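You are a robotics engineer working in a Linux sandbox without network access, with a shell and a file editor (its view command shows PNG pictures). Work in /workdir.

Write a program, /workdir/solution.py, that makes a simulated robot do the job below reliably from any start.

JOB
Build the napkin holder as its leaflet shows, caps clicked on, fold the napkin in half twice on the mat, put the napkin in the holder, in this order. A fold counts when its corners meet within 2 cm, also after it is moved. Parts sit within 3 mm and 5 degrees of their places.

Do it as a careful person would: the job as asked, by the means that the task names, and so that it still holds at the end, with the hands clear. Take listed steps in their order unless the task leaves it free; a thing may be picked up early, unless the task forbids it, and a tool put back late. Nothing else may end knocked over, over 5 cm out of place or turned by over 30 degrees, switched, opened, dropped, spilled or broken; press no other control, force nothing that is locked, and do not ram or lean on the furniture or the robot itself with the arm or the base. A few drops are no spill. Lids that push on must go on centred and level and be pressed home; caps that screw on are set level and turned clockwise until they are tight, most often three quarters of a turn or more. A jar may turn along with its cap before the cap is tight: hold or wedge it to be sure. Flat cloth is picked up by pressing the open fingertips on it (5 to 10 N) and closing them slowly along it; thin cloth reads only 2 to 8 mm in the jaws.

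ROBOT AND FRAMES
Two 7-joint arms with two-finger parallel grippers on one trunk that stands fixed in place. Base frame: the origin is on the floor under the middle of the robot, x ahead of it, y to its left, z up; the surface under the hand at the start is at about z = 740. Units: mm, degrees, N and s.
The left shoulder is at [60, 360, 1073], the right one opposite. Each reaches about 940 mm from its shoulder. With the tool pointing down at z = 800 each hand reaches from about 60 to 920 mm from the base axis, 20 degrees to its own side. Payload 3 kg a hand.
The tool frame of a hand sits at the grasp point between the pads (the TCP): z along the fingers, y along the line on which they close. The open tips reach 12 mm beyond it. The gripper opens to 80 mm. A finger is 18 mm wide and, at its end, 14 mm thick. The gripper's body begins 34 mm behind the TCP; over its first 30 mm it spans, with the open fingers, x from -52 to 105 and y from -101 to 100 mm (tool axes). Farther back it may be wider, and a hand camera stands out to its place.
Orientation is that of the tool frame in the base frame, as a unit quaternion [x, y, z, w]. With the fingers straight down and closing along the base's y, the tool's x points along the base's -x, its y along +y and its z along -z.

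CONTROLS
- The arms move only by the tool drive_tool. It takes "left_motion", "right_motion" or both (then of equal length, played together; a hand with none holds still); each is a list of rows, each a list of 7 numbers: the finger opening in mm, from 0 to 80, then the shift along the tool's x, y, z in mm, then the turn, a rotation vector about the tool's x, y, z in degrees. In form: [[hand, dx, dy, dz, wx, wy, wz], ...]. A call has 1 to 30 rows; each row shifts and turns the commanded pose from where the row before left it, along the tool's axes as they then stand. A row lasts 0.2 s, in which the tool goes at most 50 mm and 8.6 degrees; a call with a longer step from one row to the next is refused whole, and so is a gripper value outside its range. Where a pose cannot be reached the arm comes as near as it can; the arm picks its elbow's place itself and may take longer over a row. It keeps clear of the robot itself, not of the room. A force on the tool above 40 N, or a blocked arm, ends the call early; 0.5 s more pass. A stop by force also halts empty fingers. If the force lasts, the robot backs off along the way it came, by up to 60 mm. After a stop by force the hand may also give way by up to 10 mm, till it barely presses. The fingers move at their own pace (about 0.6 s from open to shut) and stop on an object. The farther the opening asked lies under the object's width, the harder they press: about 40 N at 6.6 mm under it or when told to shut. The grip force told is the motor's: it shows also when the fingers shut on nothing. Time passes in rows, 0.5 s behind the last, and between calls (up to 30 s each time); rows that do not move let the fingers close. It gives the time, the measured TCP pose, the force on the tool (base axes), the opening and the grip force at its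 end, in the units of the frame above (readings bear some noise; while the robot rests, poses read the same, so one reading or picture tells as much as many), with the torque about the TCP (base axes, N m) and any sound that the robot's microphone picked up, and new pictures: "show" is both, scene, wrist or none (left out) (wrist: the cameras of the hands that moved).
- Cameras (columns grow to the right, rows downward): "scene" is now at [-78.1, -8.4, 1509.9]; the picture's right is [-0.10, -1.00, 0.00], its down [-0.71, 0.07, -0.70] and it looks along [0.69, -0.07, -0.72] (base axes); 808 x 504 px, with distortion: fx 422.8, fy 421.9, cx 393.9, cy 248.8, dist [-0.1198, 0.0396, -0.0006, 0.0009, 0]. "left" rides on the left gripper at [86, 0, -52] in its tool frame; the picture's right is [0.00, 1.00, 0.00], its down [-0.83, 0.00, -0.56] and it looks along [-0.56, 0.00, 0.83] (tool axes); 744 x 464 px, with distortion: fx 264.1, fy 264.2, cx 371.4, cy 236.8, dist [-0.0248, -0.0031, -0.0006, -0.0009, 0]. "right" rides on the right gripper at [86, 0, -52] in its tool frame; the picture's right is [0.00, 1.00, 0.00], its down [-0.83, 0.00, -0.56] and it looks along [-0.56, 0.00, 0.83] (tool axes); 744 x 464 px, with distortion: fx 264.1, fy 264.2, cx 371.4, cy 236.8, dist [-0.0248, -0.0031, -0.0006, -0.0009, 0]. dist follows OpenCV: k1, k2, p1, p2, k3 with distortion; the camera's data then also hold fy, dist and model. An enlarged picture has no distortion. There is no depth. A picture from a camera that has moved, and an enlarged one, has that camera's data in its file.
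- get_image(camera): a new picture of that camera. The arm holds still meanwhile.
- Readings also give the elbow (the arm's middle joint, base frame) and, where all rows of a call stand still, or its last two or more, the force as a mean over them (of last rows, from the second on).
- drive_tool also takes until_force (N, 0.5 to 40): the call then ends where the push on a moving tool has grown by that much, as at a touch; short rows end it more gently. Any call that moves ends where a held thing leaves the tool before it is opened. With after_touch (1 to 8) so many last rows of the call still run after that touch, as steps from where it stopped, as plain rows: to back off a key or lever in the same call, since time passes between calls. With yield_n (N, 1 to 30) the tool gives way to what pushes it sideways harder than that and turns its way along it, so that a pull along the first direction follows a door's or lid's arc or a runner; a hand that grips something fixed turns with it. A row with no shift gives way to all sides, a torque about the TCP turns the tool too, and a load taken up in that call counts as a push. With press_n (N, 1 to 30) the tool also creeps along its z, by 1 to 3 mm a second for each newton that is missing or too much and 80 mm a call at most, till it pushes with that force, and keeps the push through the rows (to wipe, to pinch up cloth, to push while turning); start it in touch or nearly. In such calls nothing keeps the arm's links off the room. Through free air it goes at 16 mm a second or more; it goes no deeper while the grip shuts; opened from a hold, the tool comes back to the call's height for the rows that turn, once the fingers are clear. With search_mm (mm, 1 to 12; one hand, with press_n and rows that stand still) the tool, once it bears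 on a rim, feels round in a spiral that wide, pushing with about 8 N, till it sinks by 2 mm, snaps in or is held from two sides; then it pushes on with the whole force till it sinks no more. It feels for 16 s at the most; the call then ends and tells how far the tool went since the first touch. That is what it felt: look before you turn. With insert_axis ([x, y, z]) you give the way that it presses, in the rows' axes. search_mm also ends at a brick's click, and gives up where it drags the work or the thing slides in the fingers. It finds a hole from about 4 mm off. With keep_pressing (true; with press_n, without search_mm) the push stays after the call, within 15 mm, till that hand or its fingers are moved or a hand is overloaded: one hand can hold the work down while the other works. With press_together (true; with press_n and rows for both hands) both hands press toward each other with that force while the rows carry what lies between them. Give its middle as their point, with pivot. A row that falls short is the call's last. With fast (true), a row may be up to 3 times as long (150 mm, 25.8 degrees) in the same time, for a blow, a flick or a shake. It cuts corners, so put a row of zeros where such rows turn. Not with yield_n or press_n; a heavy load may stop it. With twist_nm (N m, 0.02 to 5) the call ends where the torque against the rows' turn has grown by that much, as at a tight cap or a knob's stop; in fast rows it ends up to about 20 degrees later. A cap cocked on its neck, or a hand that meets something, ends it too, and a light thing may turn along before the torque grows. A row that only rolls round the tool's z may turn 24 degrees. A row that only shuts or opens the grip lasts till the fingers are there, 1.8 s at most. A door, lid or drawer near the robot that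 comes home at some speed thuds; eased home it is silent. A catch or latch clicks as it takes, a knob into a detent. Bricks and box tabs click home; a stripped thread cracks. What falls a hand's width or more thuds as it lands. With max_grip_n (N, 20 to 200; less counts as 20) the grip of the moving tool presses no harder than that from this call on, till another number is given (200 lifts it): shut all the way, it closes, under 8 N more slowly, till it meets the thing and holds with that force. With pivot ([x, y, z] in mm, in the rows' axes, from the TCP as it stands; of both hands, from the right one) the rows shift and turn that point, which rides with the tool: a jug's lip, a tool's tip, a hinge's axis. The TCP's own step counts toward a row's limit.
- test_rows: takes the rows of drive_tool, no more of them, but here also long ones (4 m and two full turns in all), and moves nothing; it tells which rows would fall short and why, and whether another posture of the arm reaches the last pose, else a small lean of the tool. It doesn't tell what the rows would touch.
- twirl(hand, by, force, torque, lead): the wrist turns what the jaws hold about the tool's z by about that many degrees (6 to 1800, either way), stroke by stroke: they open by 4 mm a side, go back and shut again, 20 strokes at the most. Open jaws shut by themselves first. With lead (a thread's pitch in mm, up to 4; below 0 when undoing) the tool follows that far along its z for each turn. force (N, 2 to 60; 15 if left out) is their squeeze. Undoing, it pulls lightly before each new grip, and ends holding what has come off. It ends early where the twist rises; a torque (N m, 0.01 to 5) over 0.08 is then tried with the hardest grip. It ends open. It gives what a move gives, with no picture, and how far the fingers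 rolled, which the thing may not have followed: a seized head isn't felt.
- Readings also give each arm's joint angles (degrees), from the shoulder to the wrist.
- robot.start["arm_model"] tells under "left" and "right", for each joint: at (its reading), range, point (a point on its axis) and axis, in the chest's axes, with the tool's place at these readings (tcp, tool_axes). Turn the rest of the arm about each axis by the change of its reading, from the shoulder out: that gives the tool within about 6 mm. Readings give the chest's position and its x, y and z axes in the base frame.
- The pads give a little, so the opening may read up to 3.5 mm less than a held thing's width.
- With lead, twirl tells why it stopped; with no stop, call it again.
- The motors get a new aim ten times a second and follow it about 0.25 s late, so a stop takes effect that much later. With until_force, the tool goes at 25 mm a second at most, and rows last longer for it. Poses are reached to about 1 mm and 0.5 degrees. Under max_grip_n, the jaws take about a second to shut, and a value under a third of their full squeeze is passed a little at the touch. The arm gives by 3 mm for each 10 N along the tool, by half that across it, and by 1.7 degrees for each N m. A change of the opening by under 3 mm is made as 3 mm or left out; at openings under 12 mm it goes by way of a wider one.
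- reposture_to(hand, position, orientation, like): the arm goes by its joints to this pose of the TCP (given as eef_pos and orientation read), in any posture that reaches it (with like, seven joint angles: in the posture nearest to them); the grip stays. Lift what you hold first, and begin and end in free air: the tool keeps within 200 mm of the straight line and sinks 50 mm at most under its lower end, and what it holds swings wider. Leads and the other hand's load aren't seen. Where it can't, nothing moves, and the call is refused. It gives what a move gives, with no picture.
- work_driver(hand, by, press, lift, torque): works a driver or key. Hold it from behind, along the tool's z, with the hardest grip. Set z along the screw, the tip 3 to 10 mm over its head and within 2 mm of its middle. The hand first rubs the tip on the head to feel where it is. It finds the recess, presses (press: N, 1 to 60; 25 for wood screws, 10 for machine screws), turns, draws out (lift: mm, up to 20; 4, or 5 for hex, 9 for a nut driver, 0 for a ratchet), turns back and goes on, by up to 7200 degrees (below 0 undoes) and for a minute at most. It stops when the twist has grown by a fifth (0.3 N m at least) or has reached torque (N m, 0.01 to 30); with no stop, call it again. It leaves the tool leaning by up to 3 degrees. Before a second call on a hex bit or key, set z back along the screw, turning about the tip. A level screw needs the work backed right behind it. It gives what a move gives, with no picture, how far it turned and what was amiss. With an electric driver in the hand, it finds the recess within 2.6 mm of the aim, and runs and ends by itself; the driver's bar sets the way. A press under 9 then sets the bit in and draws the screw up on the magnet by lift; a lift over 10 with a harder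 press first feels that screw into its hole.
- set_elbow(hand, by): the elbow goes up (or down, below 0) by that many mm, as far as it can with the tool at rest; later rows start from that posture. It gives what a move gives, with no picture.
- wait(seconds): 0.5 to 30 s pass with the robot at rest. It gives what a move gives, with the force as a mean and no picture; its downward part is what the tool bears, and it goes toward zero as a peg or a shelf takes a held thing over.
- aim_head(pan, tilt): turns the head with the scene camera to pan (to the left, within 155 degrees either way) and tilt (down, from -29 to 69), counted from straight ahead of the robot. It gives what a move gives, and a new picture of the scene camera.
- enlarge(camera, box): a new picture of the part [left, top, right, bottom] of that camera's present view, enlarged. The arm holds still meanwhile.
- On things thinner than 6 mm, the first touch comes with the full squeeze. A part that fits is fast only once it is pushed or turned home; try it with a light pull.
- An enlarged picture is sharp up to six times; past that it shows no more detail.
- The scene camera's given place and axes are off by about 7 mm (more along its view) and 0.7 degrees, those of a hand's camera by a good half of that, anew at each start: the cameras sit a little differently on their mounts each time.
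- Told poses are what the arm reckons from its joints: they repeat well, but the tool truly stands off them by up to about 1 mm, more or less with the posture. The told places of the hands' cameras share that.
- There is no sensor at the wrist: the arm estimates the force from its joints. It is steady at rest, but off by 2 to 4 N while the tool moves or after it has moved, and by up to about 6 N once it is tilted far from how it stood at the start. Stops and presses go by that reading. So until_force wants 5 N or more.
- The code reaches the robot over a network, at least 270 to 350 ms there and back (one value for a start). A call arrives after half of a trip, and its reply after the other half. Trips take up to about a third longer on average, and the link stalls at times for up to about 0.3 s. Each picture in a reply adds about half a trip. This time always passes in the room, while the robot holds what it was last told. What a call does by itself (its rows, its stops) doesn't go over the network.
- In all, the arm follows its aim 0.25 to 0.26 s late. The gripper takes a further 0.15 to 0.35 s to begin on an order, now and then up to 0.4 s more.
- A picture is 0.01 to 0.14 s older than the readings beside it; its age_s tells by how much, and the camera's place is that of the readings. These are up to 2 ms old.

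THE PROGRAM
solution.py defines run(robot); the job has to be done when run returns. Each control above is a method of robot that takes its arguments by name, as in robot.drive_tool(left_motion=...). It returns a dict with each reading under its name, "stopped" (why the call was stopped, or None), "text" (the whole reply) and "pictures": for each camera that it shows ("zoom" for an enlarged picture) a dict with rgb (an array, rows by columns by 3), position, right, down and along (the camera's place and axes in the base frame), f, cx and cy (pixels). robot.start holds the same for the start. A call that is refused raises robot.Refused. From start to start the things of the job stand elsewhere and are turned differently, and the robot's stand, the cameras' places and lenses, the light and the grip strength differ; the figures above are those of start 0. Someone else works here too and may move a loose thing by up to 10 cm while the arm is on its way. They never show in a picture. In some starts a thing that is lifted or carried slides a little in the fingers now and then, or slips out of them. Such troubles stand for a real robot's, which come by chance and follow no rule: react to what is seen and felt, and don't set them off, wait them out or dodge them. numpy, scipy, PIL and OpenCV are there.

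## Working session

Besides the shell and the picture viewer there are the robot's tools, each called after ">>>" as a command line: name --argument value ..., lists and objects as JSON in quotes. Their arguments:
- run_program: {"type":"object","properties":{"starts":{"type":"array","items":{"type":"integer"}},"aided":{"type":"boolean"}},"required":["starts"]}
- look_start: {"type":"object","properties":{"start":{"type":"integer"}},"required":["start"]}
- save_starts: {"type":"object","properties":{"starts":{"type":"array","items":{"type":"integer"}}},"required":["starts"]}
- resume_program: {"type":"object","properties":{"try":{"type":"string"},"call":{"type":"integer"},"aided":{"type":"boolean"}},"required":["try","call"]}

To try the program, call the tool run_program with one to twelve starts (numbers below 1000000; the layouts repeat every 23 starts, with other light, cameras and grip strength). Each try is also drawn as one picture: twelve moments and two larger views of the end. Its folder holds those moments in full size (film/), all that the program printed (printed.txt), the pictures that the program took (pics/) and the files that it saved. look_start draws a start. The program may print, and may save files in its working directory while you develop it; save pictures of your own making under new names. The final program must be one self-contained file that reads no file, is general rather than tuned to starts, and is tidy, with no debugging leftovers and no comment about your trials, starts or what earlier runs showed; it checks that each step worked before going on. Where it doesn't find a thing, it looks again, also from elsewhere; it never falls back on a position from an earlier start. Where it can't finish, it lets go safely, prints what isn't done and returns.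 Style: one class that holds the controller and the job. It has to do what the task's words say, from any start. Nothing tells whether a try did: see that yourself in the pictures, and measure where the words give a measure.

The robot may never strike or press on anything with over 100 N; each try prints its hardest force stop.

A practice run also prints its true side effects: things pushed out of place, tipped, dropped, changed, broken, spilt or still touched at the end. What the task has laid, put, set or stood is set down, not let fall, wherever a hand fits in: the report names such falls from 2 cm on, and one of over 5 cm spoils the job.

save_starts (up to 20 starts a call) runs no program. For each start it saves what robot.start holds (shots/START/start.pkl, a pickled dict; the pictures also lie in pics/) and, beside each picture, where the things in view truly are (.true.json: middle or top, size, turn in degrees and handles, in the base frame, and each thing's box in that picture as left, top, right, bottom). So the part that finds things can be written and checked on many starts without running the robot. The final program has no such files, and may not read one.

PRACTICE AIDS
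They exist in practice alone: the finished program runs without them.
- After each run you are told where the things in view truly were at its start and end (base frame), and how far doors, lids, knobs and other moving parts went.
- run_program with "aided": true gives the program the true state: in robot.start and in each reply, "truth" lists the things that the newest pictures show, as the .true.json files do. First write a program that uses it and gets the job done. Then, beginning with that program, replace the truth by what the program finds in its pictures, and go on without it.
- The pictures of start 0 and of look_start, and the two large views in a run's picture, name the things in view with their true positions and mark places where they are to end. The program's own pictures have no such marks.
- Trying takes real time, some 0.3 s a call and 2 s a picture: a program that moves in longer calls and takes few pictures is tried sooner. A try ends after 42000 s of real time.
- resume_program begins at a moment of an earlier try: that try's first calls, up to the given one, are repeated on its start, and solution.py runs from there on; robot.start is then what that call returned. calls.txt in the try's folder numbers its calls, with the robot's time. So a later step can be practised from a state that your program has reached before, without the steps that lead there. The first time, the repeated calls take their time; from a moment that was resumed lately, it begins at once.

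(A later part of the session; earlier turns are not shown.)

```bash
cd /workdir && cat src/25_models.py src/27_find.py
```

```text
# ---------------------------------------------------------------- shapes

def finger_boxes(opening):
    gap = opening / 2
    return [box(np.eye(4), x, (side * gap, side * (gap + thick)), z) for side in (1, -1)
            for x, thick, z in (((-9, 9), 14, (2, 12)), ((-10, 10), 20, (-13, 2)), ((-11, 11), 26, (-34, -13)))]


def hand_boxes(opening):
    """Fingers, body, camera and wrist in the tool's frame."""
    origin = np.eye(4)
    camera = frame((90, 0, -63), turn((0, -34, 0)))
    return finger_boxes(opening) + [
        box(origin, (-22, 22), (-101, 101), (-60, -34)), box(origin, (-32, 32), (-104, 104), (-100, -60)),
        box(origin, (-52, 0), (-18, 18), (-80, -41)), box(camera, (-15, 15), (-22, 22), (-14, 14)),
        box(origin, (0, 85), (-15, 15), (-95, -62)), box(origin, (-46, 46), (-46, 46), (-260, -100))]


def grown(boxes, margin):
    return [(middle, half + margin) for middle, half in boxes]


def post_frame(corner):
    """A post's place on the holder, with x and y pointing outward."""
    return frame((0, 0, 0), spin(90 * corner)) @ frame((POST_AT, POST_AT, 0))


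def slot_frame(side):
    """Where a seated panel stands on the holder, with x along it."""
    return frame((0, 0, 0), spin(90 * side)) @ frame((POST_AT, 0, FLOOR), spin(90))


def prism_edges(pose, corners, bottom, top):
    ring = list(zip(corners, corners[1:] + corners[:1]))
    edges = [((*a, z), (*b, z)) for a, b in ring for z in (bottom, top)] + [((*a, bottom), (*a, top)) for a in corners]
    return [apply(pose, edge) for edge in edges]


def rectangle(x, y):
    return [(x, y), (-x, y), (-x, -y), (x, -y)]


def panel_box(pose):
    return box(pose, (-PANEL_HALF, PANEL_HALF), (-PANEL_THICK / 2, PANEL_THICK / 2), (0, PANEL_HIGH))


def cap_box(pose):
    return box(pose, (-CAP_RADIUS, CAP_RADIUS), (-CAP_RADIUS, CAP_RADIUS), (0, CAP_HIGH))


def cap_frame(corner):
    return post_frame(corner) @ frame((0, 0, POST_TOP))


def holder_boxes():
    boxes = [box(np.eye(4), (-BASE_HALF, BASE_HALF), (-BASE_HALF, BASE_HALF), (0, FLOOR))]
    for corner in range(4):
        boxes += [box(post_frame(corner), x, y, (0, POST_TOP)) for x, y in (
            ((-6, 12), (-6, 12)), ((-12, 0), (3.5, 12)), ((3.5, 12), (-12, 0)), ((-12, -3.5), (-12, -3.5)))]
        boxes.append(box(post_frame(corner), (-2.7, 2.7), (-2.7, 2.7), (0, PEG_TOP)))
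    return boxes


def edge_outline(edges, solids, covers=()):
    """An outline function for straight edges: eye -> visible points and their directions."""
    points, directions = [], []
    for a, b in edges:
        length = norm(b - a)
        count = max(1, round(length ** 0.7 / 1.3))
        points += [a + (b - a) * t for t in np.linspace(1.5, length - 1.5, count + 2)[1:-1] / length]
        directions += [unit(b - a)] * count
    points, directions = np.array(points), np.array(directions)
    blockers = grown(solids, -0.15) + list(covers)

    def outline(eye):
        visible = ~hidden(blockers, eye, points)
        return points[visible], directions[visible]
    return outline


def holder_outline(sides=(), corners=()):
    """The holder's edges that show with panels on these sides and caps on these corners."""
    post = [(12, 12), (-12, 12), (-12, 3.5), (-6, 3.5), (-6, -3.5), (-12, -3.5),
            (-12, -12), (-3.5, -12), (-3.5, -6), (3.5, -6), (3.5, -12), (12, -12)]
    edges, inner = [], POST_AT - POST_HALF
    for k in range(4):
        edges += [edge for edge in prism_edges(post_frame(k), post, FLOOR, POST_TOP) if edge[:, 2].max() > FLOOR]
        side = frame((0, 0, 0), spin(90 * k))
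        edges += [apply(side, [(BASE_HALF, -half, z), (BASE_HALF, half, z)]) for half, z in ((BASE_HALF, 0), (inner, FLOOR))]
    covers = grown([panel_box(slot_frame(k)) for k in sides], 0.7) + [cap_box(cap_frame(k)) for k in corners]
    return edge_outline(edges, holder_boxes(), covers)


def panel_outline(whole=False):
    """The edges of a panel's top face, or of all of it; the short ones count four times."""
    edges = prism_edges(np.eye(4), rectangle(PANEL_HALF, PANEL_THICK / 2), 0, PANEL_HIGH)
    edges = [edge for edge in edges if whole or edge[:, 2].min() > 0]
    return edge_outline(edges + [edge for edge in edges if norm(edge[1] - edge[0]) < 10] * 3, [panel_box(np.eye(4))])


def pad_outline(opening):
    """The tip and the back of the dark pads, on the camera's side of the fingers."""
    edges = []
    for side in (1, -1):
        corner = vec(8.9, side * (opening / 2 + 9.3), 9.2)
        edges += [np.array([corner, corner - (0, 0, 14)]), np.array([corner, corner - (0, side * 9, 0)])] * 6
    return edge_outline(edges, [])


def cap_outline(eye):
    """A cap's silhouette: a short cylinder under a dome."""
    rings = [(CAP_RADIUS, z) for z in np.linspace(0, CAP_SIDE, 5)[:-1]]
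    rings += [(CAP_RADIUS * c, CAP_SIDE + (CAP_HIGH - CAP_SIDE) * s) for c, s, _ in map(heading, range(0, 91, 6))]
    circle = np.array([heading(a) for a in range(0, 360, 6)])
    points = np.concatenate([circle * radius + (0, 0, z) for radius, z in rings])
    axes = Rotation.align_vectors([unit(vec(0, 0, 10) - eye)], [(0, 0, 1)])[0].as_matrix()
    local = (points - eye) @ axes
    hull = points[cv2.convexHull(np.float32(local[:, :2] / local[:, 2:] * 1000), returnPoints=False)[:, 0]]
    hull = np.vstack([hull, hull[:1]])
    along = np.r_[0, np.cumsum(norm(np.diff(hull, axis=0)))]
    even = np.stack([np.interp(np.linspace(0, along[-1], 61)[:-1], along, hull[:, k]) for k in range(3)], -1)
    return even, unit(np.roll(even, -1, 0) - np.roll(even, 1, 0))


# ---------------------------------------------------------------- fitting shapes to pictures

def edge_profiles(view, outline, pose, reach):
    """Along the normals of a shape's visible outline: how sharply the colour changes within `reach` pixels.
    `pose` is the shape's place in the camera's frame."""
    points, directions = outline(inverse(pose)[:3, 3])
    pixels = project(view, apply(pose, points), np.eye(4))
    tangents = project(view, apply(pose, points + 0.5 * directions), np.eye(4)) - pixels
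    usable = inside(view, pixels, 4) & (norm(tangents) > 0.05) & (norm(tangents) < 10)
    usable[usable] = view['covered'][tuple(np.round(pixels[usable, ::-1]).astype(int).T)] < 0.5
    points, pixels, tangents = points[usable], pixels[usable], unit(tangents[usable])
    normals = tangents[:, ::-1] * (1, -1)
    offsets = np.arange(-reach, reach + 0.1, 0.5)
    if not len(points):
        return points, pixels, normals, offsets, np.zeros((0, len(offsets)))
    lines = pixels[:, None] + normals[:, None] * np.r_[-reach - 0.5, offsets, reach + 0.5][:, None]
    colours = sum(sample(view['smooth'], lines + tangents[:, None] * k) for k in (-1, 0, 1)) / 3
    return points, pixels, normals, offsets, norm(colours[:, 2:] - colours[:, :-2])


def normal_shifts(view, place, params, points, normals):
    """How far each point moves along its normal, in pixels, per unit of each parameter."""
    here = project(view, apply(place(view, params), points), np.eye(4))
    return np.stack([((project(view, apply(place(view, params + step), points), np.eye(4)) - here) * normals).sum(1) / 0.01
                     for step in np.eye(len(params)) * 0.01], -1)


def sweep(view, outline, place, params, spans):
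    """The best of a grid of parameters within the spans, by the edges that the outline then lies on."""
    points, _, normals, offsets, edges = edge_profiles(view, outline, place(view, params), 40)
    if len(points) < 10:
        return params
    edges = ndimage.maximum_filter1d(np.tanh(edges / 15), 3, axis=1)
    shifts = normal_shifts(view, place, params, points, normals)
    counts = np.clip(np.ceil(spans * np.percentile(np.abs(shifts), 80, axis=0) / 2), 0, 8).astype(int)
    grid = np.array(list(itertools.product(*(np.linspace(-s, s, 2 * n + 1) * (n > 0) for s, n in zip(spans, counts)))))
    index = np.clip(np.round((grid @ shifts.T - offsets[0]) * 2), 0, len(offsets) - 1).astype(int)
    return params + grid[edges[np.arange(len(points)), index].sum(1).argmax()]


def fit(sightings, params, prior, spread):
    """Moves outlines onto the edges in pictures. A sighting is (view, outline, place), where place(view, params)
    gives the outline's pose in the camera's frame; the parameters are expected within `spread` of `prior`.
    Returns the parameters and, for the worst sighting, the share of its outline that lies on an edge."""
    params, spread = np.array(params, float), np.array(spread, float)
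    for width in (3, 2.5, 2, 1.5, 1.2, 1, 1, 1):
        rows, targets, support = [np.diag(1 / spread)], [(prior - params) / spread], []
        for view, outline, place in sightings:
            points, _, normals, offsets, edges = edge_profiles(view, outline, place(view, params), np.ceil(2 * width) + 1)
            if len(points) < 10:
                return params, 0.0
            crest = np.zeros_like(edges)
            crest[:, 1:-1] = edges[:, 1:-1] * (edges[:, 1:-1] >= np.maximum(edges[:, :-2], edges[:, 2:]))
            best = np.clip((np.sqrt(crest) * np.exp(-(offsets / width) ** 2 / 4)).argmax(1), 1, len(offsets) - 2)
            before, top, after = (edges[np.arange(len(best)), best + k] for k in (-1, 0, 1))
            offset = offsets[best] + np.clip(0.25 * (after - before) / (2 * top - before - after + 1e-6), -0.5, 0.5)
            weight = np.clip((top - 4) / 10, 0, 1) / (1 + (2 * offset / width) ** 2)
            rows.append(normal_shifts(view, place, params, points, normals) * weight[:, None])
            targets.append(offset * weight)
            support.append(np.mean((top > 5) & (np.abs(offset) < 1.2)))
        params = params + np.linalg.lstsq(np.vstack(rows), np.concatenate(targets), rcond=None)[0]
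    return params, min(support)


def upright(params):
    """The pose of a thing that stands level: x, y, z and yaw."""
    return frame(params[:3], spin(params[3]))


def levelled(pose, z):
    return frame(at(pose[:3, 3], z), spin(yaw_of(pose)))


def track(view, outline, pose, spans, tilt=0.0):
    """Finds a thing near this pose, within these spans of x, y, z and yaw in its own axes.
    Returns its pose and the share of its outline that the picture bears out."""
    def place(view, step):
        return inverse(view['camera']) @ nudged(pose, step)
    spans = vec(*spans[:3], 0, 0, spans[3])
    step = sweep(view, outline, place, np.zeros(6), spans)
    step = sweep(view, outline, place, step, spans / 3)
    spread = spans / 2 + (0, 0, 0, tilt, tilt, 0) + 1e-3
    step, support = fit([(view, outline, place)], step, step * (1, 1, 0, 0, 0, 1), spread)
    return nudged(pose, step), support


def calibrate(view, holder, outline):
    """Where a hand's camera truly sits, from a view of the holder that also shows the pads.
    Returns the correction to the camera's pose, the holder's pose and the support."""
    def on_holder(view, params):
        return inverse(nudged(view['camera'], params[:6])) @ holder @ upright(params[6:])

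    def on_tool(view, params):
        return inverse(nudged(view['camera'], params[:6])) @ view['tool']

    def mount_for(xy):
        return np.r_[at(xy, TABLE - holder[2, 3]) @ view['camera'][:3, :3], 0, 0, 0]

    holder, _ = track(view, outline, holder, (20, 20, 16, 4))
    bare, pads = dict(view, covered=view['covered'] * 0), pad_outline(view['opening'])
    xy = sweep(bare, pads, lambda view, xy: on_tool(view, mount_for(xy)), np.zeros(2), vec(10, 10))
    params = np.r_[mount_for(xy), np.zeros(4)]
    holder = raised(shifted(holder, at(xy, 0)), TABLE)
    params, support = fit([(view, outline, on_holder), (bare, pads, on_tool)], params, np.zeros(10),
                          (4, 4, 8, 0.5, 0.5, 0.5, 20, 20, 2, 5))
    return params[:6], holder @ upright(params[6:]), support


# ---------------------------------------------------------------- finding things

def bar_kernel(length, width, yaw, step, offset=(0, 0), radius=None):
    """A filter that averages over a turned rectangle of a plan."""
    cells = np.arange(-round((radius or length * 0.75) / step), round((radius or length * 0.75) / step) + 1) * step
    local = np.stack(np.broadcast_arrays(cells[:, None], cells[None]), -1) @ spin(yaw)[:2, :2] - offset
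    weight = np.clip((vec(length, width) / 2 - np.abs(local)) / step + 0.5, 0, 1).prod(-1)
    return np.float32(weight / weight.sum())


def smooth(image, kernel):
    return cv2.filter2D(np.float32(image), -1, kernel, borderType=cv2.BORDER_CONSTANT)


def find_holder(view):
    """The wooden square of the holder's base, roughly, or None."""
    step, side = 5, 2 * BASE_HALF
    places, tint, seen = plan(view, TABLE + FLOOR, (600, -100), (330, 620), step)
    wood = has_colour(tint, 'wood') & seen
    ground = has_colour(tint, 'table', 'mat') & seen
    best = (0.35, None)
    for yaw in range(-45, 45, 3):
        inner, outer = (bar_kernel(size, size, yaw, step, radius=210) for size in (side, side + 40))
        ring = np.maximum(outer - inner * outer.max() / inner.max(), 0)
        score = smooth(wood * 1.0 - ground, inner) + smooth(ground * 0.5 - wood, ring / ring.sum())
        index = np.unravel_index(score.argmax(), score.shape)
        best = max(best, (score[index], frame(at(places[index], TABLE), spin(yaw))), key=lambda pair: pair[0])
    return best[1]


def grain_runs_along_x(view, holder):
    cells = np.arange(-80.0, 81, 2)
    floor = apply(holder, np.stack(np.broadcast_arrays(cells[:, None], cells[None], FLOOR), -1))
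    shade = cv2.GaussianBlur(sample(view['tint'], project(view, floor))[..., 2], (0, 0), 1.5)
    return np.abs(np.diff(shade.mean(0))).mean() > np.abs(np.diff(shade.mean(1))).mean()


def find_panels(view, colour, middle, half):
    """Rough poses of the panels of one colour that stand in the rack: long, thin, bright strips."""
    step = 1.5
    places, tint, seen = plan(view, TABLE + RACK_FLOOR + PANEL_HIGH, middle, half, step)
    light = np.exp(tint[..., 2] - np.median(tint[..., 2][seen])) if seen.any() else seen * 0.0
    image = np.float32(np.where(has_colour(tint, colour), light, 0.4 * np.minimum(light, 1.2)) * seen)
    size = max(image.shape)
    best, best_yaw = np.zeros(image.shape, np.float32), np.zeros(image.shape)
    for yaw in np.arange(-90, 90, 1.5):
        to_turned = cv2.getRotationMatrix2D((image.shape[1] / 2, image.shape[0] / 2), -yaw, 1)
        to_turned[:, 2] += (size - vec(*image.shape[::-1])) / 2
        turned = cv2.blur(cv2.warpAffine(image, to_turned, (size, size)), (3, 1))
        ridge = np.clip(turned - np.maximum(np.roll(turned, 5, 1), np.roll(turned, -5, 1)), -0.2, 0.5)
        quarter = cv2.blur(ridge, (1, 33))
        score = cv2.blur(ridge, (1, 137)) / 2 + np.min([np.roll(quarter, k, 0) for k in (-50, -17, 17, 50)], 0) / 2
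        score = cv2.warpAffine(score, to_turned, image.shape[::-1], flags=cv2.INTER_LINEAR | cv2.WARP_INVERSE_MAP)
        best_yaw[score > best] = yaw
        best = np.maximum(best, score)
    found = []
    for index in peaks(best, 0.16, 4):
        pose = frame(at(places[index], TABLE + RACK_FLOOR), spin(best_yaw[index]))
        if all(np.any(np.abs(apply(inverse(other), pose[:3, 3])[:2]) > (150, 22)) for other in found):
            found.append(pose)
    return found


def find_caps(view, middle, half):
    """Rough places of round white things of a cap's size on the table."""
    step = 1.5
    places, tint, seen = plan(view, TABLE + CAP_HIGH / 2, middle, half, step)
    white = has_colour(tint, 'white', 'check') & seen
    cells = np.arange(-16, 17) * step
    radius = np.hypot(cells[:, None], cells[None])
    core, ring = np.float32(radius < 9), np.float32((radius > 16) & (radius < 22))
    score = smooth(white, core / core.sum()) - smooth(white | ~seen, ring / ring.sum())
    score = cv2.GaussianBlur(score, (0, 0), 1.5)
    return [frame(at(places[index], TABLE)) for index in peaks(score, 0.4, 18 / step)]


def find_leaflet(view, beyond):
    """The foot of what stands behind the work, as a frame with x pointing away from the robot, or None."""
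    step = 2
    places, tint, seen = plan(view, TABLE, (beyond[0] + 170, beyond[1]), (170, 200), step)
    standing = ndimage.minimum_filter1d(~has_colour(tint, 'table', 'mat') & seen, 25, axis=0, origin=-12)
    first = standing.argmax(0)
    columns = np.flatnonzero(standing.any(0) & has_colour(tint[first - 4, np.arange(len(first))], 'table') & (first > 4))
    feet = places[first[columns], columns]
    if len(feet) < 30:
        return None
    feet = feet[np.abs(feet[:, 0] - np.median(feet[:, 0])) < 6]
    if len(feet) < 20:
        return None
    slope = np.clip(np.polyfit(feet[:, 1], feet[:, 0], 1)[0], -0.05, 0.05)
    return frame(feet.mean(0), spin(-np.degrees(slope)))


def panel_colour(view, pose):
    """Whether the top of the panel at this pose is blue or white; None if neither."""
    strip = apply(pose, [[(x, 0, PANEL_HIGH) for x in np.linspace(-95, 95, 40)]])
    pixels = project(view, strip)
    seen = inside(view, pixels, 2) & (sample(view['covered'], pixels) < 0.5)
    tint = sample(view['tint'], pixels)[seen]
    return next((name for name in ('blue', 'white') if len(tint) > 8 and has_colour(tint, name).mean() > 0.6), None)


def stands_out_white(view, pose):
    """How much whiter it is within a cap's outline than just around it."""
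    rim = project(view, apply(pose, cap_outline(apply(inverse(pose), view['camera'][:3, 3]))[0]))
    rings = rim.mean(0) + (rim - rim.mean(0)) * vec(0.3, 0.7, 1.3, 1.5)[:, None, None]
    white = has_colour(sample(view['tint'], rings), 'white', 'check')
    return white[:2].mean() - white[2:].mean() if inside(view, rim).all() else 0.0
```

```bash
cd /workdir && cat src/28_arm.py src/30_job.py
```

```text
# ---------------------------------------------------------------- the arms

def shoulder(hand):
    return vec(60, 360 * SIDE[hand], 1073)


def stretch(hand, pose):
    """The distance from the shoulder to the wrist joint with the tool at this pose."""
    fingers = pose[:3, 2]
    back = shoulder(hand) - pose[:3, 3] + 207 * fingers
    return norm(back - 88 * unit(back - (back @ fingers) * fingers))


def twist(hand, pose):
    """How far the wrist's last joint is from the middle of its range at this pose."""
    return wrap(SIDE[hand] * (yaw_and_lean(pose)[0] - bearing(pose[:3, 3] - shoulder(hand))) + 45)


def strain(hand, pose):
    """A cost that grows as the arm nears its limits."""
    length, turned = stretch(hand, pose), abs(twist(hand, pose))
    if length > MOST_STRETCH or turned > MOST_TWIST:
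        return np.inf
    return (max(0, length - 660) / 12) ** 2 + (max(0, turned - 100) / 20) ** 2 + length / 500


def within_reach(hand, pose):
    """The pose, drawn in toward the shoulder as far as needed."""
    while stretch(hand, pose) > MOST_STRETCH - 15:
        pose = shifted(pose, 5 * unit(at(shoulder(hand) - pose[:3, 3], 0)))
    return pose


def leaning(hand, point, yaw):
    """The tool at this point and yaw, leaning no more than the arm needs to reach it."""
    toward = bearing(point - shoulder(hand))
    return next((pose for pose in (tool(point, yaw, lean, toward) for lean in range(30))
                 if stretch(hand, pose) < MOST_STRETCH - 8), tool(point, yaw, 30, toward))


def way_point(hand, pose):
    """A pose as seven numbers that can be blended: position, yaw within the wrist's range, lean."""
    yaw = bearing(pose[:3, 3] - shoulder(hand)) + SIDE[hand] * (twist(hand, pose) - 45)
    return np.r_[pose[:3, 3], yaw, yaw_and_lean(pose)[1]]


def motion_rows(points, opening):
    """The rows of drive_tool that lead through these way points."""
    poses = [frame(p[:3], turn(p[4:]) @ spin(p[3]) @ DOWN) for p in points]
    steps = [inverse(a) @ b for a, b in zip(poses, poses[1:])]
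    return [np.r_[opening, step[:3, 3], rotvec_of(step[:3, :3])].tolist() for step in steps]


def misfit(one, other):
    """Distance and angle between two poses."""
    step = inverse(one) @ other
    return norm(step[:3, 3]), norm(rotvec_of(step[:3, :3]))


def surface_points(boxes):
    points = [np.zeros((0, 3))]
    for middle, half in boxes:
        axes = [np.linspace(-h, h, 2 + int(h / 4)) for h in half]
        grid = np.stack(np.meshgrid(*axes), -1).reshape(-1, 3)
        points.append(apply(middle, grid[(np.abs(grid) > half - 1e-6).any(1)]))
    return np.concatenate(points)


def crowding(pose, opening, obstacles):
    """A cost that grows as the hand at this pose nears the obstacles."""
    near = obstacles[norm(obstacles[:, :2] - pose[:2, 3]) < 170]
    room = distance_to_boxes(moved_boxes(pose, hand_boxes(opening)), near).min(initial=np.inf)
    return np.inf if room < 2 else (max(0, 14 - room) / 3) ** 2


# ---------------------------------------------------------------- the job

class Trouble(Exception):
    """A step didn't work."""


class Misfit(Trouble):
    """A part is still held, but doesn't sit in the fingers as it should or doesn't go in."""


class NapkinJob:
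    def __init__(self, robot):
        self.robot = robot
        self.reading = dict(robot.start)
        self.grip = dict.fromkeys(HANDS, 80.0)
        self.mount = {}
        self.cast = dict.fromkeys(HANDS + ('scene',), np.zeros(2))
        self.holder = self.leaflet = self.rack = None
        self.seated, self.capped = set(), set()
        self.loose_panels, self.loose_caps = [], []

    # ------------------------------------------------------------ moving

    def call(self, control, **arguments):
        reply = getattr(self.robot, control)(**arguments)
        self.reading.update(reply)
        return reply

    def pose(self, hand):
        return frame(self.reading[hand + '_eef_pos'], Rotation.from_quat(self.reading[hand + '_orientation']).as_matrix())

    def width(self, hand):
        return self.reading[hand + '_width']

    def drive(self, ways, step=40.0, **options):
        """Moves the hands in step with each other through their lists of poses."""
        points = {hand: [way_point(hand, self.pose(hand))] for hand in ways}
        count = 0
        for goals in zip(*ways.values()):
            legs = {hand: way_point(hand, goal) - points[hand][-1] for hand, goal in zip(ways, goals)}
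            rows = 1 + int(max(max(norm(leg[:3]) / step, (abs(leg[3]) + norm(leg[4:])) / 8) for leg in legs.values()))
            for hand, leg in legs.items():
                points[hand] += [points[hand][-1] + leg * k / rows for k in range(1, rows + 1)]
            count += rows
        for first in range(0, count, 30):
            motions = {hand + '_motion': motion_rows(points[hand][first:first + 31], self.grip[hand]) for hand in ways}
            reply = self.call('drive_tool', **motions, **options)
            if reply['stopped']:
                break
        return reply

    def move(self, ways, step=40.0, tolerance=4.0, **options):
        """Like drive, but the hands have to get there."""
        for _ in range(3):
            stopped = self.drive(ways, step, **options)['stopped']
            if stopped:
                raise Trouble(f'a move was stopped: {stopped}')
            ways = {hand: way[-1:] for hand, way in ways.items()}
            distance, angle = np.max([misfit(self.pose(hand), way[0]) for hand, way in ways.items()], axis=0)
            if distance < tolerance and angle < tolerance:
                return
        if distance > tolerance + 4 or angle > tolerance + 2:
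            raise Trouble('a hand fell short of its goal')

    def travel(self, goals, **options):
        """Takes the hands up, across and down to their goals."""
        ways = {}
        for hand, goal in goals.items():
            start = self.pose(hand)
            low = TRAVEL if norm(start[:2, 3] - goal[:2, 3]) > 30 or misfit(start, goal)[1] > 10 else 0
            ways[hand] = [raised(start, max(start[2, 3], low)), raised(goal, max(goal[2, 3], low)), goal]
        self.move(ways, **options)

    def hold_still(self, hands, rows=1, **options):
        return self.call('drive_tool', **{hand + '_motion': [[self.grip[hand]] + [0] * 6] * rows for hand in hands}, **options)

    def set_grip(self, hands, opening):
        self.grip.update(dict.fromkeys(hands, float(opening)))
        self.hold_still(hands, 2)

    def rise(self, hands, z=HOVER):
        """Draws the hands straight up, slowly at first."""
        low = [hand for hand in hands if self.pose(hand)[2, 3] < z - 5]
        if low:
            self.move({hand: [raised(self.pose(hand), z)] for hand in low}, step=15)

    def park(self, *hands):
        rests = {hand: tool((380, 600 * SIDE[hand], 1080), 0) for hand in hands}
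        away = {hand: rest for hand, rest in rests.items() if misfit(self.pose(hand), rest)[0] > 20}
        if away:
            self.travel(away)

    def make_room_for(self, hand):
        self.park(*(other for other in HANDS if other != hand))

    # ------------------------------------------------------------ looking

    def look(self, camera):
        picture = self.call('get_image', camera=camera)['pictures'][camera]
        tint = tints(picture['rgb'])
        self.cast[camera] = colour_cast(tint, self.cast[camera])
        tint[..., :2] -= self.cast[camera]
        view = dict(picture, tint=tint, smooth=cv2.GaussianBlur(np.float32(picture['rgb']), (0, 0), 0.6),
                    camera=nudged(camera_pose(picture), self.mount.get(camera, np.zeros(6))),
                    covered=np.zeros(tint.shape[:2], np.float32))
        if camera == 'scene':
            return view
        view.update(tool=self.pose(camera), opening=self.width(camera))
        view = masked(view, moved_boxes(view['tool'], grown(hand_boxes(0)[6:7], 4)))
        view['body'] = view['covered']
        return masked(view, moved_boxes(view['tool'], grown(finger_boxes(view['opening']), 4)))

    def views(self, hand, point, yaw=0.0, heights=(930, 1060)):
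        """Views of a place from above, then from higher up and from either side."""
        self.make_room_for(hand)
        for aside, z in [(0, z) for z in heights] + [(130, heights[-1]), (-130, heights[-1])]:
            place = at(point, z) + spin(yaw) @ (0.3 * (865 - z), aside, 0)
            self.travel({hand: within_reach(hand, tool(place, yaw))})
            yield self.look(hand)

    def overviews(self):
        """Views of the table from the head, with the hands out of the way."""
        self.park(*HANDS)
        for pan, tilt in ((0, 47), (-22, 50), (22, 50), (0, 60)):
            self.call('aim_head', pan=pan, tilt=tilt)
            yield self.look('scene')

    def track_holder(self, view, spans=(8, 8, 2, 2)):
        """The holder's pose in this view if it is about where it was, else None."""
        pose, support = track(view, holder_outline(self.seated, self.capped), self.holder, spans, tilt=0.3)
        if support < 0.72:
            return None
        self.holder = levelled(pose, TABLE)
        return frame(pose[:3, 3], self.holder[:3, :3])

    def spot_holder(self, view):
        """Takes the holder's rough place from a view that shows it anywhere."""
        rough = find_holder(view)
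        if rough is not None:
            before = 0 if self.holder is None else yaw_of(self.holder)
            self.holder = frame(rough[:3, 3], spin(before + wrap(yaw_of(rough) - before, 90)))
        return rough is not None

    def measure_holder(self, hand):
        """Looks at the holder from above; the first time, this also calibrates the hand's camera."""
        self.make_room_for(hand)
        for attempt in range(5):
            if self.holder is None or attempt in (2, 4):
                if not any(self.spot_holder(view) for view in self.overviews()):
                    break
            yaw = wrap(yaw_of(self.holder), 90)
            view = next(self.views(hand, self.holder[:3, 3], yaw, heights=(930 if attempt != 1 else 1000,)))
            if hand in self.mount and self.track_holder(view) is not None:
                return view
            if not self.spot_holder(view):
                continue
            if hand in self.mount:
                if self.track_holder(view, (20, 20, 2, 4)) is not None:
                    return view
                continue
            mount, pose, support = calibrate(view, self.holder, holder_outline(self.seated, self.capped))
            if support > 0.75 and norm(pose[:2, 3] - view['tool'][:2, 3]) < 180:
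                self.mount[hand], self.holder = mount, levelled(pose, TABLE)
                return dict(view, camera=nudged(view['camera'], mount))
        raise Trouble("the holder isn't found")

    def built_boxes(self):
        """The holder with what is on it so far."""
        parts = [panel_box(slot_frame(side)) for side in self.seated] + [cap_box(cap_frame(k)) for k in self.capped]
        return moved_boxes(self.holder, holder_boxes() + parts)

    def obstacles(self, but=None):
        """Points on everything that the hands have to keep clear of."""
        boxes = self.built_boxes()
        boxes += [panel_box(pose) for _, pose in self.loose_panels if pose is not but]
        boxes += [cap_box(pose) for pose in self.loose_caps if pose is not but]
        if self.leaflet is not None:
            boxes.append(box(self.leaflet @ frame((-3, 0, 0), turn((0, 27, 0))), (0, 1), (-500, 400), (0, 200)))
        return surface_points(boxes)

    def survey(self):
        """Finds the holder, which way its grain runs, and the leaflet that stands behind it."""
        for hand in HANDS:
            view = self.measure_holder(hand)
        if not grain_runs_along_x(view, self.holder):
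            self.holder = self.holder @ frame((0, 0, 0), spin(90))
        self.see_caps()

    def see_panels(self, view):
        """Lists the panels that stand in the rack, as this view shows them."""
        view = masked(view, grown(self.built_boxes(), 3))
        found = []
        for colour in ('blue', 'white'):
            for rough in find_panels(view, colour, view['tool'][:2, 3], 260)[:5]:
                pose, support = track(view, panel_outline(), rough, (8, 3, 1, 2))
                if support > 0.85 and panel_colour(view, pose) == colour:
                    found.append((colour, levelled(pose, TABLE + RACK_FLOOR)))
        self.loose_panels = found

    def find_panel(self, colour):
        """Looks for a panel of this colour: in the rack, and for the rack if that is not yet known."""
        for attempt in range(2):
            if self.rack is None or attempt:
                near = self.holder[:2, 3] - (0, 200)
                spotted = (find_panels(masked(view, grown(self.built_boxes(), 25)), colour, near, (250, 300))
                           for view in self.overviews())
                self.rack = next((poses[0][:3, 3] for poses in spotted if poses), at(near, TABLE))
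            for view in self.views('right', self.rack, heights=(910, 1000)):
                self.see_panels(view)
                if any(name == colour for name, _ in self.loose_panels):
                    self.rack = np.mean([pose[:3, 3] for _, pose in self.loose_panels], axis=0)
                    return
        raise Trouble(f'no {colour} panel is found')

    def caps_in(self, view, middle, half):
        """The caps that stand on the table in this part of a view."""
        view = masked(view, grown(self.built_boxes(), 1))
        found = []
        for rough in find_caps(view, middle, half):
            pose, support = track(view, cap_outline, rough, (6, 6, 0.3, 0))
            pose = frame(at(pose[:3, 3], TABLE))
            found.append((support + stands_out_white(view, pose), pose))
        return distinct([pose for score, pose in sorted(found, key=lambda pair: -pair[0]) if score > 1.62], 15)

    def see_caps(self):
        """Lists the loose caps, and notes where the leaflet stands."""
        middle, wanted = self.holder[:3, 3] + (130, 0, 0), 4 - len(self.capped)
        self.loose_caps = []
        for view in self.views('right', middle, heights=(950, 1040)):
            leaflet = find_leaflet(view, middle)
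            self.leaflet = self.leaflet if leaflet is None else leaflet
            self.loose_caps = distinct(self.loose_caps + self.caps_in(view, middle[:2] - (50, 0), (280, 400)), 15)[:wanted]
            if len(self.loose_caps) == wanted and self.leaflet is not None:
                return

    # ------------------------------------------------------------ handling parts

    def pick(self, hand, part, locate, grasp, opening, widths):
        """Takes the part that stands at this pose. `locate(view, pose)` gives its pose in a close view,
        `grasp` is the tool's pose on the part, and `widths` what the jaws should then read."""
        self.make_room_for(hand)
        self.grip[hand] = float(opening)
        for _ in range(4):
            self.travel({hand: raised(part @ grasp, HOVER)})
            part = locate(self.look(hand), part)
            if misfit(self.pose(hand), raised(part @ grasp, HOVER))[0] < 6:
                break
        else:
            raise Trouble("the part doesn't stay where it is")
        goal = part @ grasp
        self.move({hand: [raised(goal, 822)]}, step=10, tolerance=1.5)
        self.move({hand: [goal]}, step=10, tolerance=1.5, until_force=9)
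        held = inverse(self.pose(hand)) @ part
        self.take(hand, widths)
        return held

    def take(self, hand, widths):
        """Shuts the jaws on a part that should read between these widths, and lifts it."""
        opening = self.grip[hand]
        self.set_grip([hand], 0)
        if not widths[0] < self.width(hand) < widths[1]:
            self.set_grip([hand], opening)
            raise Trouble('the jaws missed the part')
        self.rise([hand], 850)

    def set_down(self, hand, held, yaw, force):
        """Lowers the held part, turned to this yaw, till it bears on the middle of the holder's floor."""
        self.rise([hand], TRAVEL)
        for attempt in range(3):
            goal = frame(at(self.holder[:3, 3], TABLE + FLOOR), spin(yaw)) @ inverse(held)
            self.travel({hand: shifted(goal, (0, 0, 100))})
            before = self.holder
            if self.track_holder(self.look(hand)) is None:
                self.measure_holder(hand)
            if misfit(before, self.holder)[0] < 10:
                break
        self.move({hand: [shifted(goal, (0, 0, 45))]}, step=15)
        self.drive({hand: [shifted(goal, (0, 0, -8))]}, step=3, until_force=force)
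        return goal @ held

    def line_up(self, hand, held, shape, locate_held, above):
        """Brings the held part to the pose `above` on the holder, by pictures that show both.
        Returns the part's pose in the hand and the holder's pose as the last picture shows it."""
        hover = 30
        for _ in range(10):
            self.travel({hand: shifted(self.holder @ above, (0, 0, hover)) @ inverse(held)}, step=40 if hover else 12)
            view = self.look(hand)
            held = inverse(view['tool']) @ locate_held(view, view['tool'] @ held)
            holder = self.track_holder(masked(view, grown([shape(view['tool'] @ held)], 1)))
            if holder is None:
                self.rise([hand], TRAVEL)
                self.measure_holder(hand)
                hover = 30
            elif hover:
                hover = 0
            else:
                return held, holder
        raise Misfit("the part can't be lined up with the holder")

    def settle(self, hand, goal, tolerance):
        """Corrects the tool till it stands this close to the goal, sideways."""
        for _ in range(6):
            if norm(self.pose(hand)[:2, 3] - goal[:2, 3]) < tolerance:
                break
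            self.drive({hand: [goal]}, step=10)

    def loosen(self, hand, opening):
        """Takes the load off the tool, then opens the jaws."""
        for _ in range(4):
            push = self.reading[hand + '_contact_force'][2]
            if push < 5:
                break
            self.drive({hand: [shifted(self.pose(hand), (0, 0, 0.3 * push))]}, step=2)
        self.set_grip([hand], opening)

    def let_go(self, hand, opening):
        self.loosen(hand, opening)
        self.rise([hand], 850)
```

```bash
cd /workdir && cat src/32_build.py src/39_run.py dev/spy.py dev/cloth.py dev.sh mk.sh
```

```text
    # ------------------------------------------------------------ building the holder

    def plan_panel(self, colour, sides):
        """The hand, panel, grasp and seat that leave the most room."""
        options = []
        for panel in (pose for name, pose in self.loose_panels if name == colour):
            obstacles = self.obstacles(but=panel)
            for hand, lean in itertools.product(HANDS, (0, 12, -12)):
                grasp = tool((-19, 0, 32), 0, lean)

                def cost(pose):
                    effort = strain(hand, pose @ grasp)
                    return effort + crowding(pose @ grasp, 16, obstacles) / 10 if effort < np.inf else effort
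                ends = [frame((0, 0, 0), spin(yaw)) for yaw in (0, 180)]
                source = min((panel @ end for end in ends), key=cost)
                side, seat = min(((side, slot_frame(side) @ end) for side in sides for end in ends),
                                 key=lambda pair: cost(self.holder @ pair[1]))
                total = cost(source) + cost(self.holder @ seat) + abs(lean) / 2
                options.append((total, hand, source, grasp, side, seat))
        total, *best = min(options, key=lambda option: option[0])
        if total == np.inf:
            raise Trouble(f'no {colour} panel can be brought to its slot')
        return best

    def slot_in(self, hand, held, locate_held, seat):
        """Rolls the panel so that one bottom edge leads, slides that edge into both slots, rights the panel and
        lowers it. The loose holder gives way to the panel and so lines up with it."""
        inward = np.sign(apply(inverse(self.holder @ seat), shoulder(hand))[1])
        edge = frame((0, inward * PANEL_THICK / 2, 0))

        def entering(along, aside, depth, roll):
            lead = frame((along, inward * aside, POST_TOP - FLOOR - depth), turn((-inward * roll, 0, 0)))
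            return seat @ lead @ inverse(edge)

        above = entering(0, 0.8, -9, 15)
        held, holder = self.line_up(hand, held, panel_box, locate_held, above)
        self.settle(hand, holder @ above @ inverse(held), 0.7)
        stages = [(0, 0.8, -2, 15), (0, 0.8, 2.2, 15), (3, 0.8, 2.6, 15), (3, 0.8, 2.6, 15), (-3, 0.8, 3, 15), (-3, 0.8, 3, 15),
                  (-1.5, 3, 3.6, 15), (-1.5, 5, 4.2, 15), (-1.5, 5, 4.5, 10), (-1.5, 4.5, 7, 4), (-1.5, 4.5, 12, 0)]
        self.move({hand: [holder @ entering(*stage) @ inverse(held) for stage in stages]}, step=1.5, tolerance=10)
        home = (holder @ seat @ inverse(held))[2, 3]
        self.drive({hand: [raised(self.pose(hand), home - 1.5)]}, step=4, until_force=10)
        if self.pose(hand)[2, 3] > home + 2:
            raise Misfit("the panel doesn't go into its slots")

    def regrip_panel(self, hand, grasp, seat):
        """Stands the held panel on the holder's floor, which levels it, and takes it anew."""
        yaw = yaw_of(self.holder @ seat)
        yaw = min((yaw - 25, yaw + 25), key=lambda y: strain(hand, frame(at(self.holder[:3, 3], TABLE), spin(y)) @ grasp))
        panel = self.set_down(hand, inverse(grasp), yaw, 11)
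        self.loosen(hand, 14)
        self.move({hand: [panel @ grasp]}, step=3)
        view = self.look(hand)
        panel, support = track(dict(view, covered=view['body']), panel_outline(whole=True), panel, (10, 2, 0.5, 1))
        if support > 0.8:
            self.move({hand: [levelled(panel, TABLE + FLOOR) @ grasp]}, step=3, tolerance=1.5)
        held = inverse(self.pose(hand)) @ levelled(panel, TABLE + FLOOR)
        self.take(hand, (3, 8))
        return held

    def fit_panel(self, colour, sides):
        def locate(view, pose):
            pose, support = track(view, panel_outline(), pose, (6, 4, 0.5, 1.5))
            if support < 0.8 or panel_colour(view, pose) != colour:
                raise Trouble(f"the {colour} panel isn't where it was")
            return levelled(pose, TABLE + RACK_FLOOR)

        def locate_held(view, pose):
            pose, support = track(dict(view, covered=view['body']), panel_outline(whole=True), pose, (1.2, 0.8, 1, 0.4), tilt=0.4)
            if support < 0.8:
                raise Misfit(f'the {colour} panel has shifted in the fingers')
            return pose

        self.find_panel(colour)
        hand, source, grasp, side, seat = self.plan_panel(colour, sides)
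        held = self.pick(hand, source, locate, grasp, 18, (3, 8))
        for _ in range(5):
            try:
                self.slot_in(hand, held, locate_held, seat)
                break
            except Misfit:
                held = self.regrip_panel(hand, grasp, seat)
        else:
            self.set_down(hand, held, yaw_of(self.holder @ seat) + 25, 8)
            self.let_go(hand, 20)
            raise Trouble(f"the {colour} panel doesn't go into its slots")
        self.let_go(hand, 20)
        self.seated.add(side)

    def plan_cap(self):
        """The hand, cap, grasp and seat to go on with, chosen so that the other caps find a place too."""
        corners = sorted(set(range(4)) - self.capped)
        styles = list(itertools.product(HANDS, (0, 12, -12, 22, -22)))

        def best_way(hand, lean, place, obstacles):
            grasp = tool((0, 0, 14.3 + abs(lean) / 9), 0, lean)
            poses = [frame(place, spin(yaw)) for yaw in range(-180, 180, 15)]
            efforts = sorted((strain(hand, pose @ grasp) + abs(twist(hand, pose @ grasp) - 45) / 200, k) for k, pose in enumerate(poses))
            best = (np.inf, poses[0], grasp)
            for effort, k in efforts:
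                if effort < best[0]:
                    best = min(best, (effort + crowding(poses[k] @ grasp, 34, obstacles), poses[k], grasp), key=lambda way: way[0])
            return best

        picks, places = {}, {}
        for index, cap in enumerate(self.loose_caps):
            obstacles = self.obstacles(but=cap)
            picks.update({(index, style): best_way(*style, cap[:3, 3], obstacles) for style in styles})
        leaflet = self.obstacles()
        leaflet = leaflet[leaflet[:, 2] > TABLE + PEG_TOP + 1]
        for corner, style in itertools.product(corners, styles):
            places[corner, style] = best_way(*style, (self.holder @ cap_frame(corner))[:3, 3], leaflet)

        def pairing(index, corner):
            cost, style = min((picks[index, s][0] + places[corner, s][0] + abs(s[1]) / 4, s) for s in styles)
            return min(cost, 1000), index, corner, style
        count = min(len(corners), len(self.loose_caps))
        plans = [[pairing(*pair) for pair in zip(indices, order)] for indices in itertools.combinations(range(len(self.loose_caps)), count)
                 for order in itertools.permutations(corners, count)]
        cost, index, corner, style = min(min(plans, key=lambda steps: sum(step[0] for step in steps)), default=(1000,) * 4)
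        if cost >= 1000:
            raise Trouble('no cap can be brought to a post')
        _, source, grasp = picks[index, style]
        return style[0], source, grasp, corner, inverse(self.holder) @ places[corner, style][1]

    def fit_cap(self):
        def locate(view, pose):
            caps = self.caps_in(view, pose[:2, 3], 30)
            if not caps:
                raise Trouble("the cap isn't where it was")
            return frame(min((cap[:3, 3] for cap in caps), key=lambda place: norm(place - pose[:3, 3])), pose[:3, :3])

        def locate_held(view, pose):
            return pose

        self.see_caps()
        hand, source, grasp, corner, seat = self.plan_cap()
        held = self.pick(hand, source, locate, grasp, 34, (17, 24))
        held[1, 3] = 0
        try:
            clicked = self.set_on_peg(hand, held, locate_held, seat)
        except Misfit:
            self.set_down(hand, held, yaw_of(self.holder @ seat), 6)
            self.let_go(hand, 34)
            raise
        self.let_go(hand, 34)
        self.capped.add(corner)
        if not clicked:
            self.click_on(hand, corner)

    def set_on_peg(self, hand, held, locate_held, seat):
        """Lowers the held cap over the peg with a light push. Returns whether it clicked already."""
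        for offset in (0, 1.5, -1.5, 0, 3, -3):
            above = seat @ frame((offset, 0, 13))
            held, holder = self.line_up(hand, held, cap_box, locate_held, above)
            self.settle(hand, holder @ above @ inverse(held), 0.7)
            home = (holder @ seat @ inverse(held))[2, 3]
            reply = self.drive({hand: [raised(self.pose(hand), home - 1.5)]}, step=1.5, until_force=7)
            if self.pose(hand)[2, 3] < home + 3.5:
                return 'snap' in str(reply.get('heard'))
            self.rise([hand], 850)
        raise Misfit("the cap doesn't go over its peg")

    def click_on(self, hand, corner):
        """Presses on the cap's top with the shut fingertips till it clicks."""
        for force in (28, 33):
            top = apply(self.holder @ cap_frame(corner), (0, 0, CAP_HIGH))
            touching = leaning(hand, top, yaw_and_lean(self.pose(hand))[0]) @ frame((0, 0, -12))
            self.grip[hand] = 0.0
            self.travel({hand: shifted(touching, (0, 0, 30))})
            if self.track_holder(self.look(hand)) is None or norm(apply(self.holder @ cap_frame(corner), (0, 0, CAP_HIGH)) - top) > 4:
                self.measure_holder(hand)
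                continue
            push = unit(touching[:3, 2] + (0, 0, -1))
            self.move({hand: [shifted(touching, (0, 0, 8))]}, step=8)
            reply = self.drive({hand: [touching, shifted(touching, push * (0.3 * force + 3))]}, step=1.2, until_force=force)
            self.rise([hand], 850)
            if 'snap' in str(reply.get('heard')):
                return
        raise Trouble("the cap doesn't click on")

    def persist(self, step, done, tries):
        """Repeats a step till it is done."""
        while not done():
            try:
                step()
            except Trouble as trouble:
                print(f'{trouble}')
                tries -= 1
                if not tries:
                    raise
                self.rise(HANDS, TRAVEL)

    def build(self):
        for colour, sides in (('blue', {1, 3}), ('white', {0, 2})):
            self.persist(lambda: self.fit_panel(colour, sides - self.seated), lambda: sides <= self.seated, 3)
        self.persist(self.fit_cap, lambda: len(self.capped) == 4, 3)

    def run(self):
        try:
            self.survey()
            self.build()
        except (Trouble, self.robot.Refused) as trouble:
            print('Not finished:', trouble)
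        self.park(*HANDS)


def run(robot):
    NapkinJob(robot).run()


# ---- development spy
import sys as _sys, pickle as _pickle, traceback as _tb, time as _time
np.set_printoptions(precision=2, suppress=True, linewidth=220)
_LOG = []; _JOB = []; _TXT = open('spy.txt', 'w')
def note(*a): print('#%d' % len(_LOG), *a, file=_TXT, flush=True)
class Spy:
    def __init__(s, r): s._r = r; s.start = r.start; s.Refused = r.Refused; s.truth = r.start.get('truth')
    def __getattr__(s, name):
        def f(**k):
            r = getattr(s._r, name)(**k)
            st = [fr.name for fr in _tb.extract_stack()[:-1] if fr.name not in ('call', '<genexpr>', '<lambda>', 'run', '<module>', 'persist')]
            d = {a: b for a, b in r.items() if a != 'pictures'}
            d['cams'] = {c: {a: b for a, b in p.items() if a != 'rgb'} for c, p in (r.get('pictures') or {}).items()}
            d['state'] = _pickle.dumps({a: b for a, b in vars(_JOB[0]).items() if a not in ('robot', 'reading', 'dev') and not callable(b)})
            _LOG.append((name, k, d, st[-4:]))
            if r.get('truth'): s.truth = r['truth']
            hs = [h for h in HANDS if h + '_motion' in k or k.get('camera') == h]
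            o = ' '.join('%s=%s' % (a, b) for a, b in k.items() if 'motion' not in a and a != 'insert_axis')
            note('>'.join([x for x in st if x not in ('drive', 'move', 'look', 'hold_still')][-2:]), o, *['%s %s w%.1f F%s' % (h[0], r[h + '_eef_pos'], r[h + '_width'], np.round(r[h + '_contact_force']).astype(int).tolist()) for h in hs if h + '_eef_pos' in r], *(['STOP', r['stopped']] if r.get('stopped') else []), *(['HEARD', r['heard']] if r.get('heard') else []))
            return r
        return f
_track = track
def track(view, outline, pose, spans, tilt=0.0):
    P, sup = _track(view, outline, pose, spans, tilt)
    caller = _sys._getframe(1).f_code.co_name
    if caller not in ('caps_in', 'see_panels'):
        e = inverse(pose) @ P; note('   track', caller, 'sup %.2f' % sup, 'step', np.r_[e[:3, 3], rotvec_of(e[:3, :3])])
    return P, sup
_Trouble_init = Trouble.__init__
def _ti(self, *a): Exception.__init__(self, *a); note('   TROUBLE', *a)
Trouble.__init__ = _ti
def run(robot):
    job = NapkinJob(Spy(robot)); _pickle.dump({a: b for a, b in robot.start.items() if a != 'pictures'}, open('start.pkl', 'wb'))
    _JOB.append(job)
    try:
        (main if 'main' in globals() else NapkinJob.run)(job)
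    except Exception:
        print(_tb.format_exc()[-900:])
    _pickle.dump(_LOG, open('log.pkl', 'wb'))
    print('calls', len(_LOG), 'time %.0f' % job.reading['time'])
def restore(job, run, call):
    L = _pickle.load(open('/workdir/runs/%s/log.pkl' % run, 'rb')); vars(job).update(_pickle.loads(L[call - 1][2]['state']))
def things(job, name): return [t for t in job.robot.truth if t['name'] == name and 'centre' in t]
def nap(d, tag=''):
    t = d.things('napkin')
    if not t: print(tag, 'no napkin'); return None
    t = t[0]; C = np.array(t['own_corners'])
    D = [np.linalg.norm(C[i] - C[j]) for i, j in ((0, 1), (1, 2), (2, 3), (3, 0), (0, 2), (1, 3))]
    print(tag, 'NAP own', C.astype(int).tolist(), 'out', np.array(t['corners'])[:, :2].astype(int).tolist(), 'top', t['top_z'], 'open', t['lies_open'], 'D', np.round(D).astype(int))
    return C
def at(P, z): return V(P[0], P[1], z)
def unit(v): return v / np.linalg.norm(v)
def ang(v): return np.degrees(np.arctan2(v[1], v[0]))
def dirv(a): return V(np.cos(np.radians(a)), np.sin(np.radians(a)), 0)
def pinch(d, spots, g0=50, f=7, n=12, show=None, **kk):
    G = g0 if isinstance(g0, dict) else {h: g0 for h in spots}
    d.path({h: [(at(P, 800), R, G[h])] for h, (P, R) in spots.items()})
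    d.path({h: [(at(P, 770), R, G[h]), (at(P, 756), R, G[h])] for h, (P, R) in spots.items()}, step=20)
    rows = lambda g0: [[g0, 0, 0, 0, 0, 0, 0]] * 6 + [[g0 * (1 - k / n), 0, 0, 0, 0, 0, 0] for k in range(1, n + 1)] + [[0] * 7] * 2
    k = {'show': show} if show else {}
    r = d.call('drive_tool', **{h + '_motion': rows(G[h]) for h in spots}, press_n=f, **k, **kk)
    for h in spots:
        d.grip[h] = 0
        print('PINCH #%d t=%.1f (%.0f)' % (len(d.log), r['time'], time.time() - d.t0), h, r[h + '_eef_pos'], 'off', np.array(r[h + '_eef_pos'])[:2] - spots[h][0][:2], 'F', r[h + '_contact_force'], 'w', r[h + '_width'], r[h + '_finger_force'], r['stopped'])
BOTH = ('left', 'right')
def pair(c, phi, half, z, tilt=0, flipl=False, flipr=False):
    v = dirv(phi)
    return {'left': (at(c + half * v, z), tool(phi - 180 + 180 * flipl, tilt, phi + 180)), 'right': (at(c - half * v, z), tool(phi + 180 * flipr, tilt, phi))}
def carry(d, poses, g=None, **k):
    r = d.path({h: [(p[h][0], p[h][1], g) for p in poses] for h in BOTH}, **k)
    if 'show' in k: nap(d, '#%d w %s %s' % (len(d.log), r['left_width'], r['right_width']))
    for l in r['text'].split('\n'):
        if 'reach' in l or 'clear' in l: print('   ', l)
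    return r
def joints(d): print('J', d.last['left_joint angles'], d.last['right_joint angles'])
def jaws(d):
    for h in BOTH: d.call('enlarge', camera=h, box=[200, 200, 544, 420])
#!/bin/bash
cd /workdir; cat src/*.py dev/spy.py "$@" > solution.py; python -m py_compile solution.py
#!/bin/bash
cat "$@" > /workdir/solution.py
```

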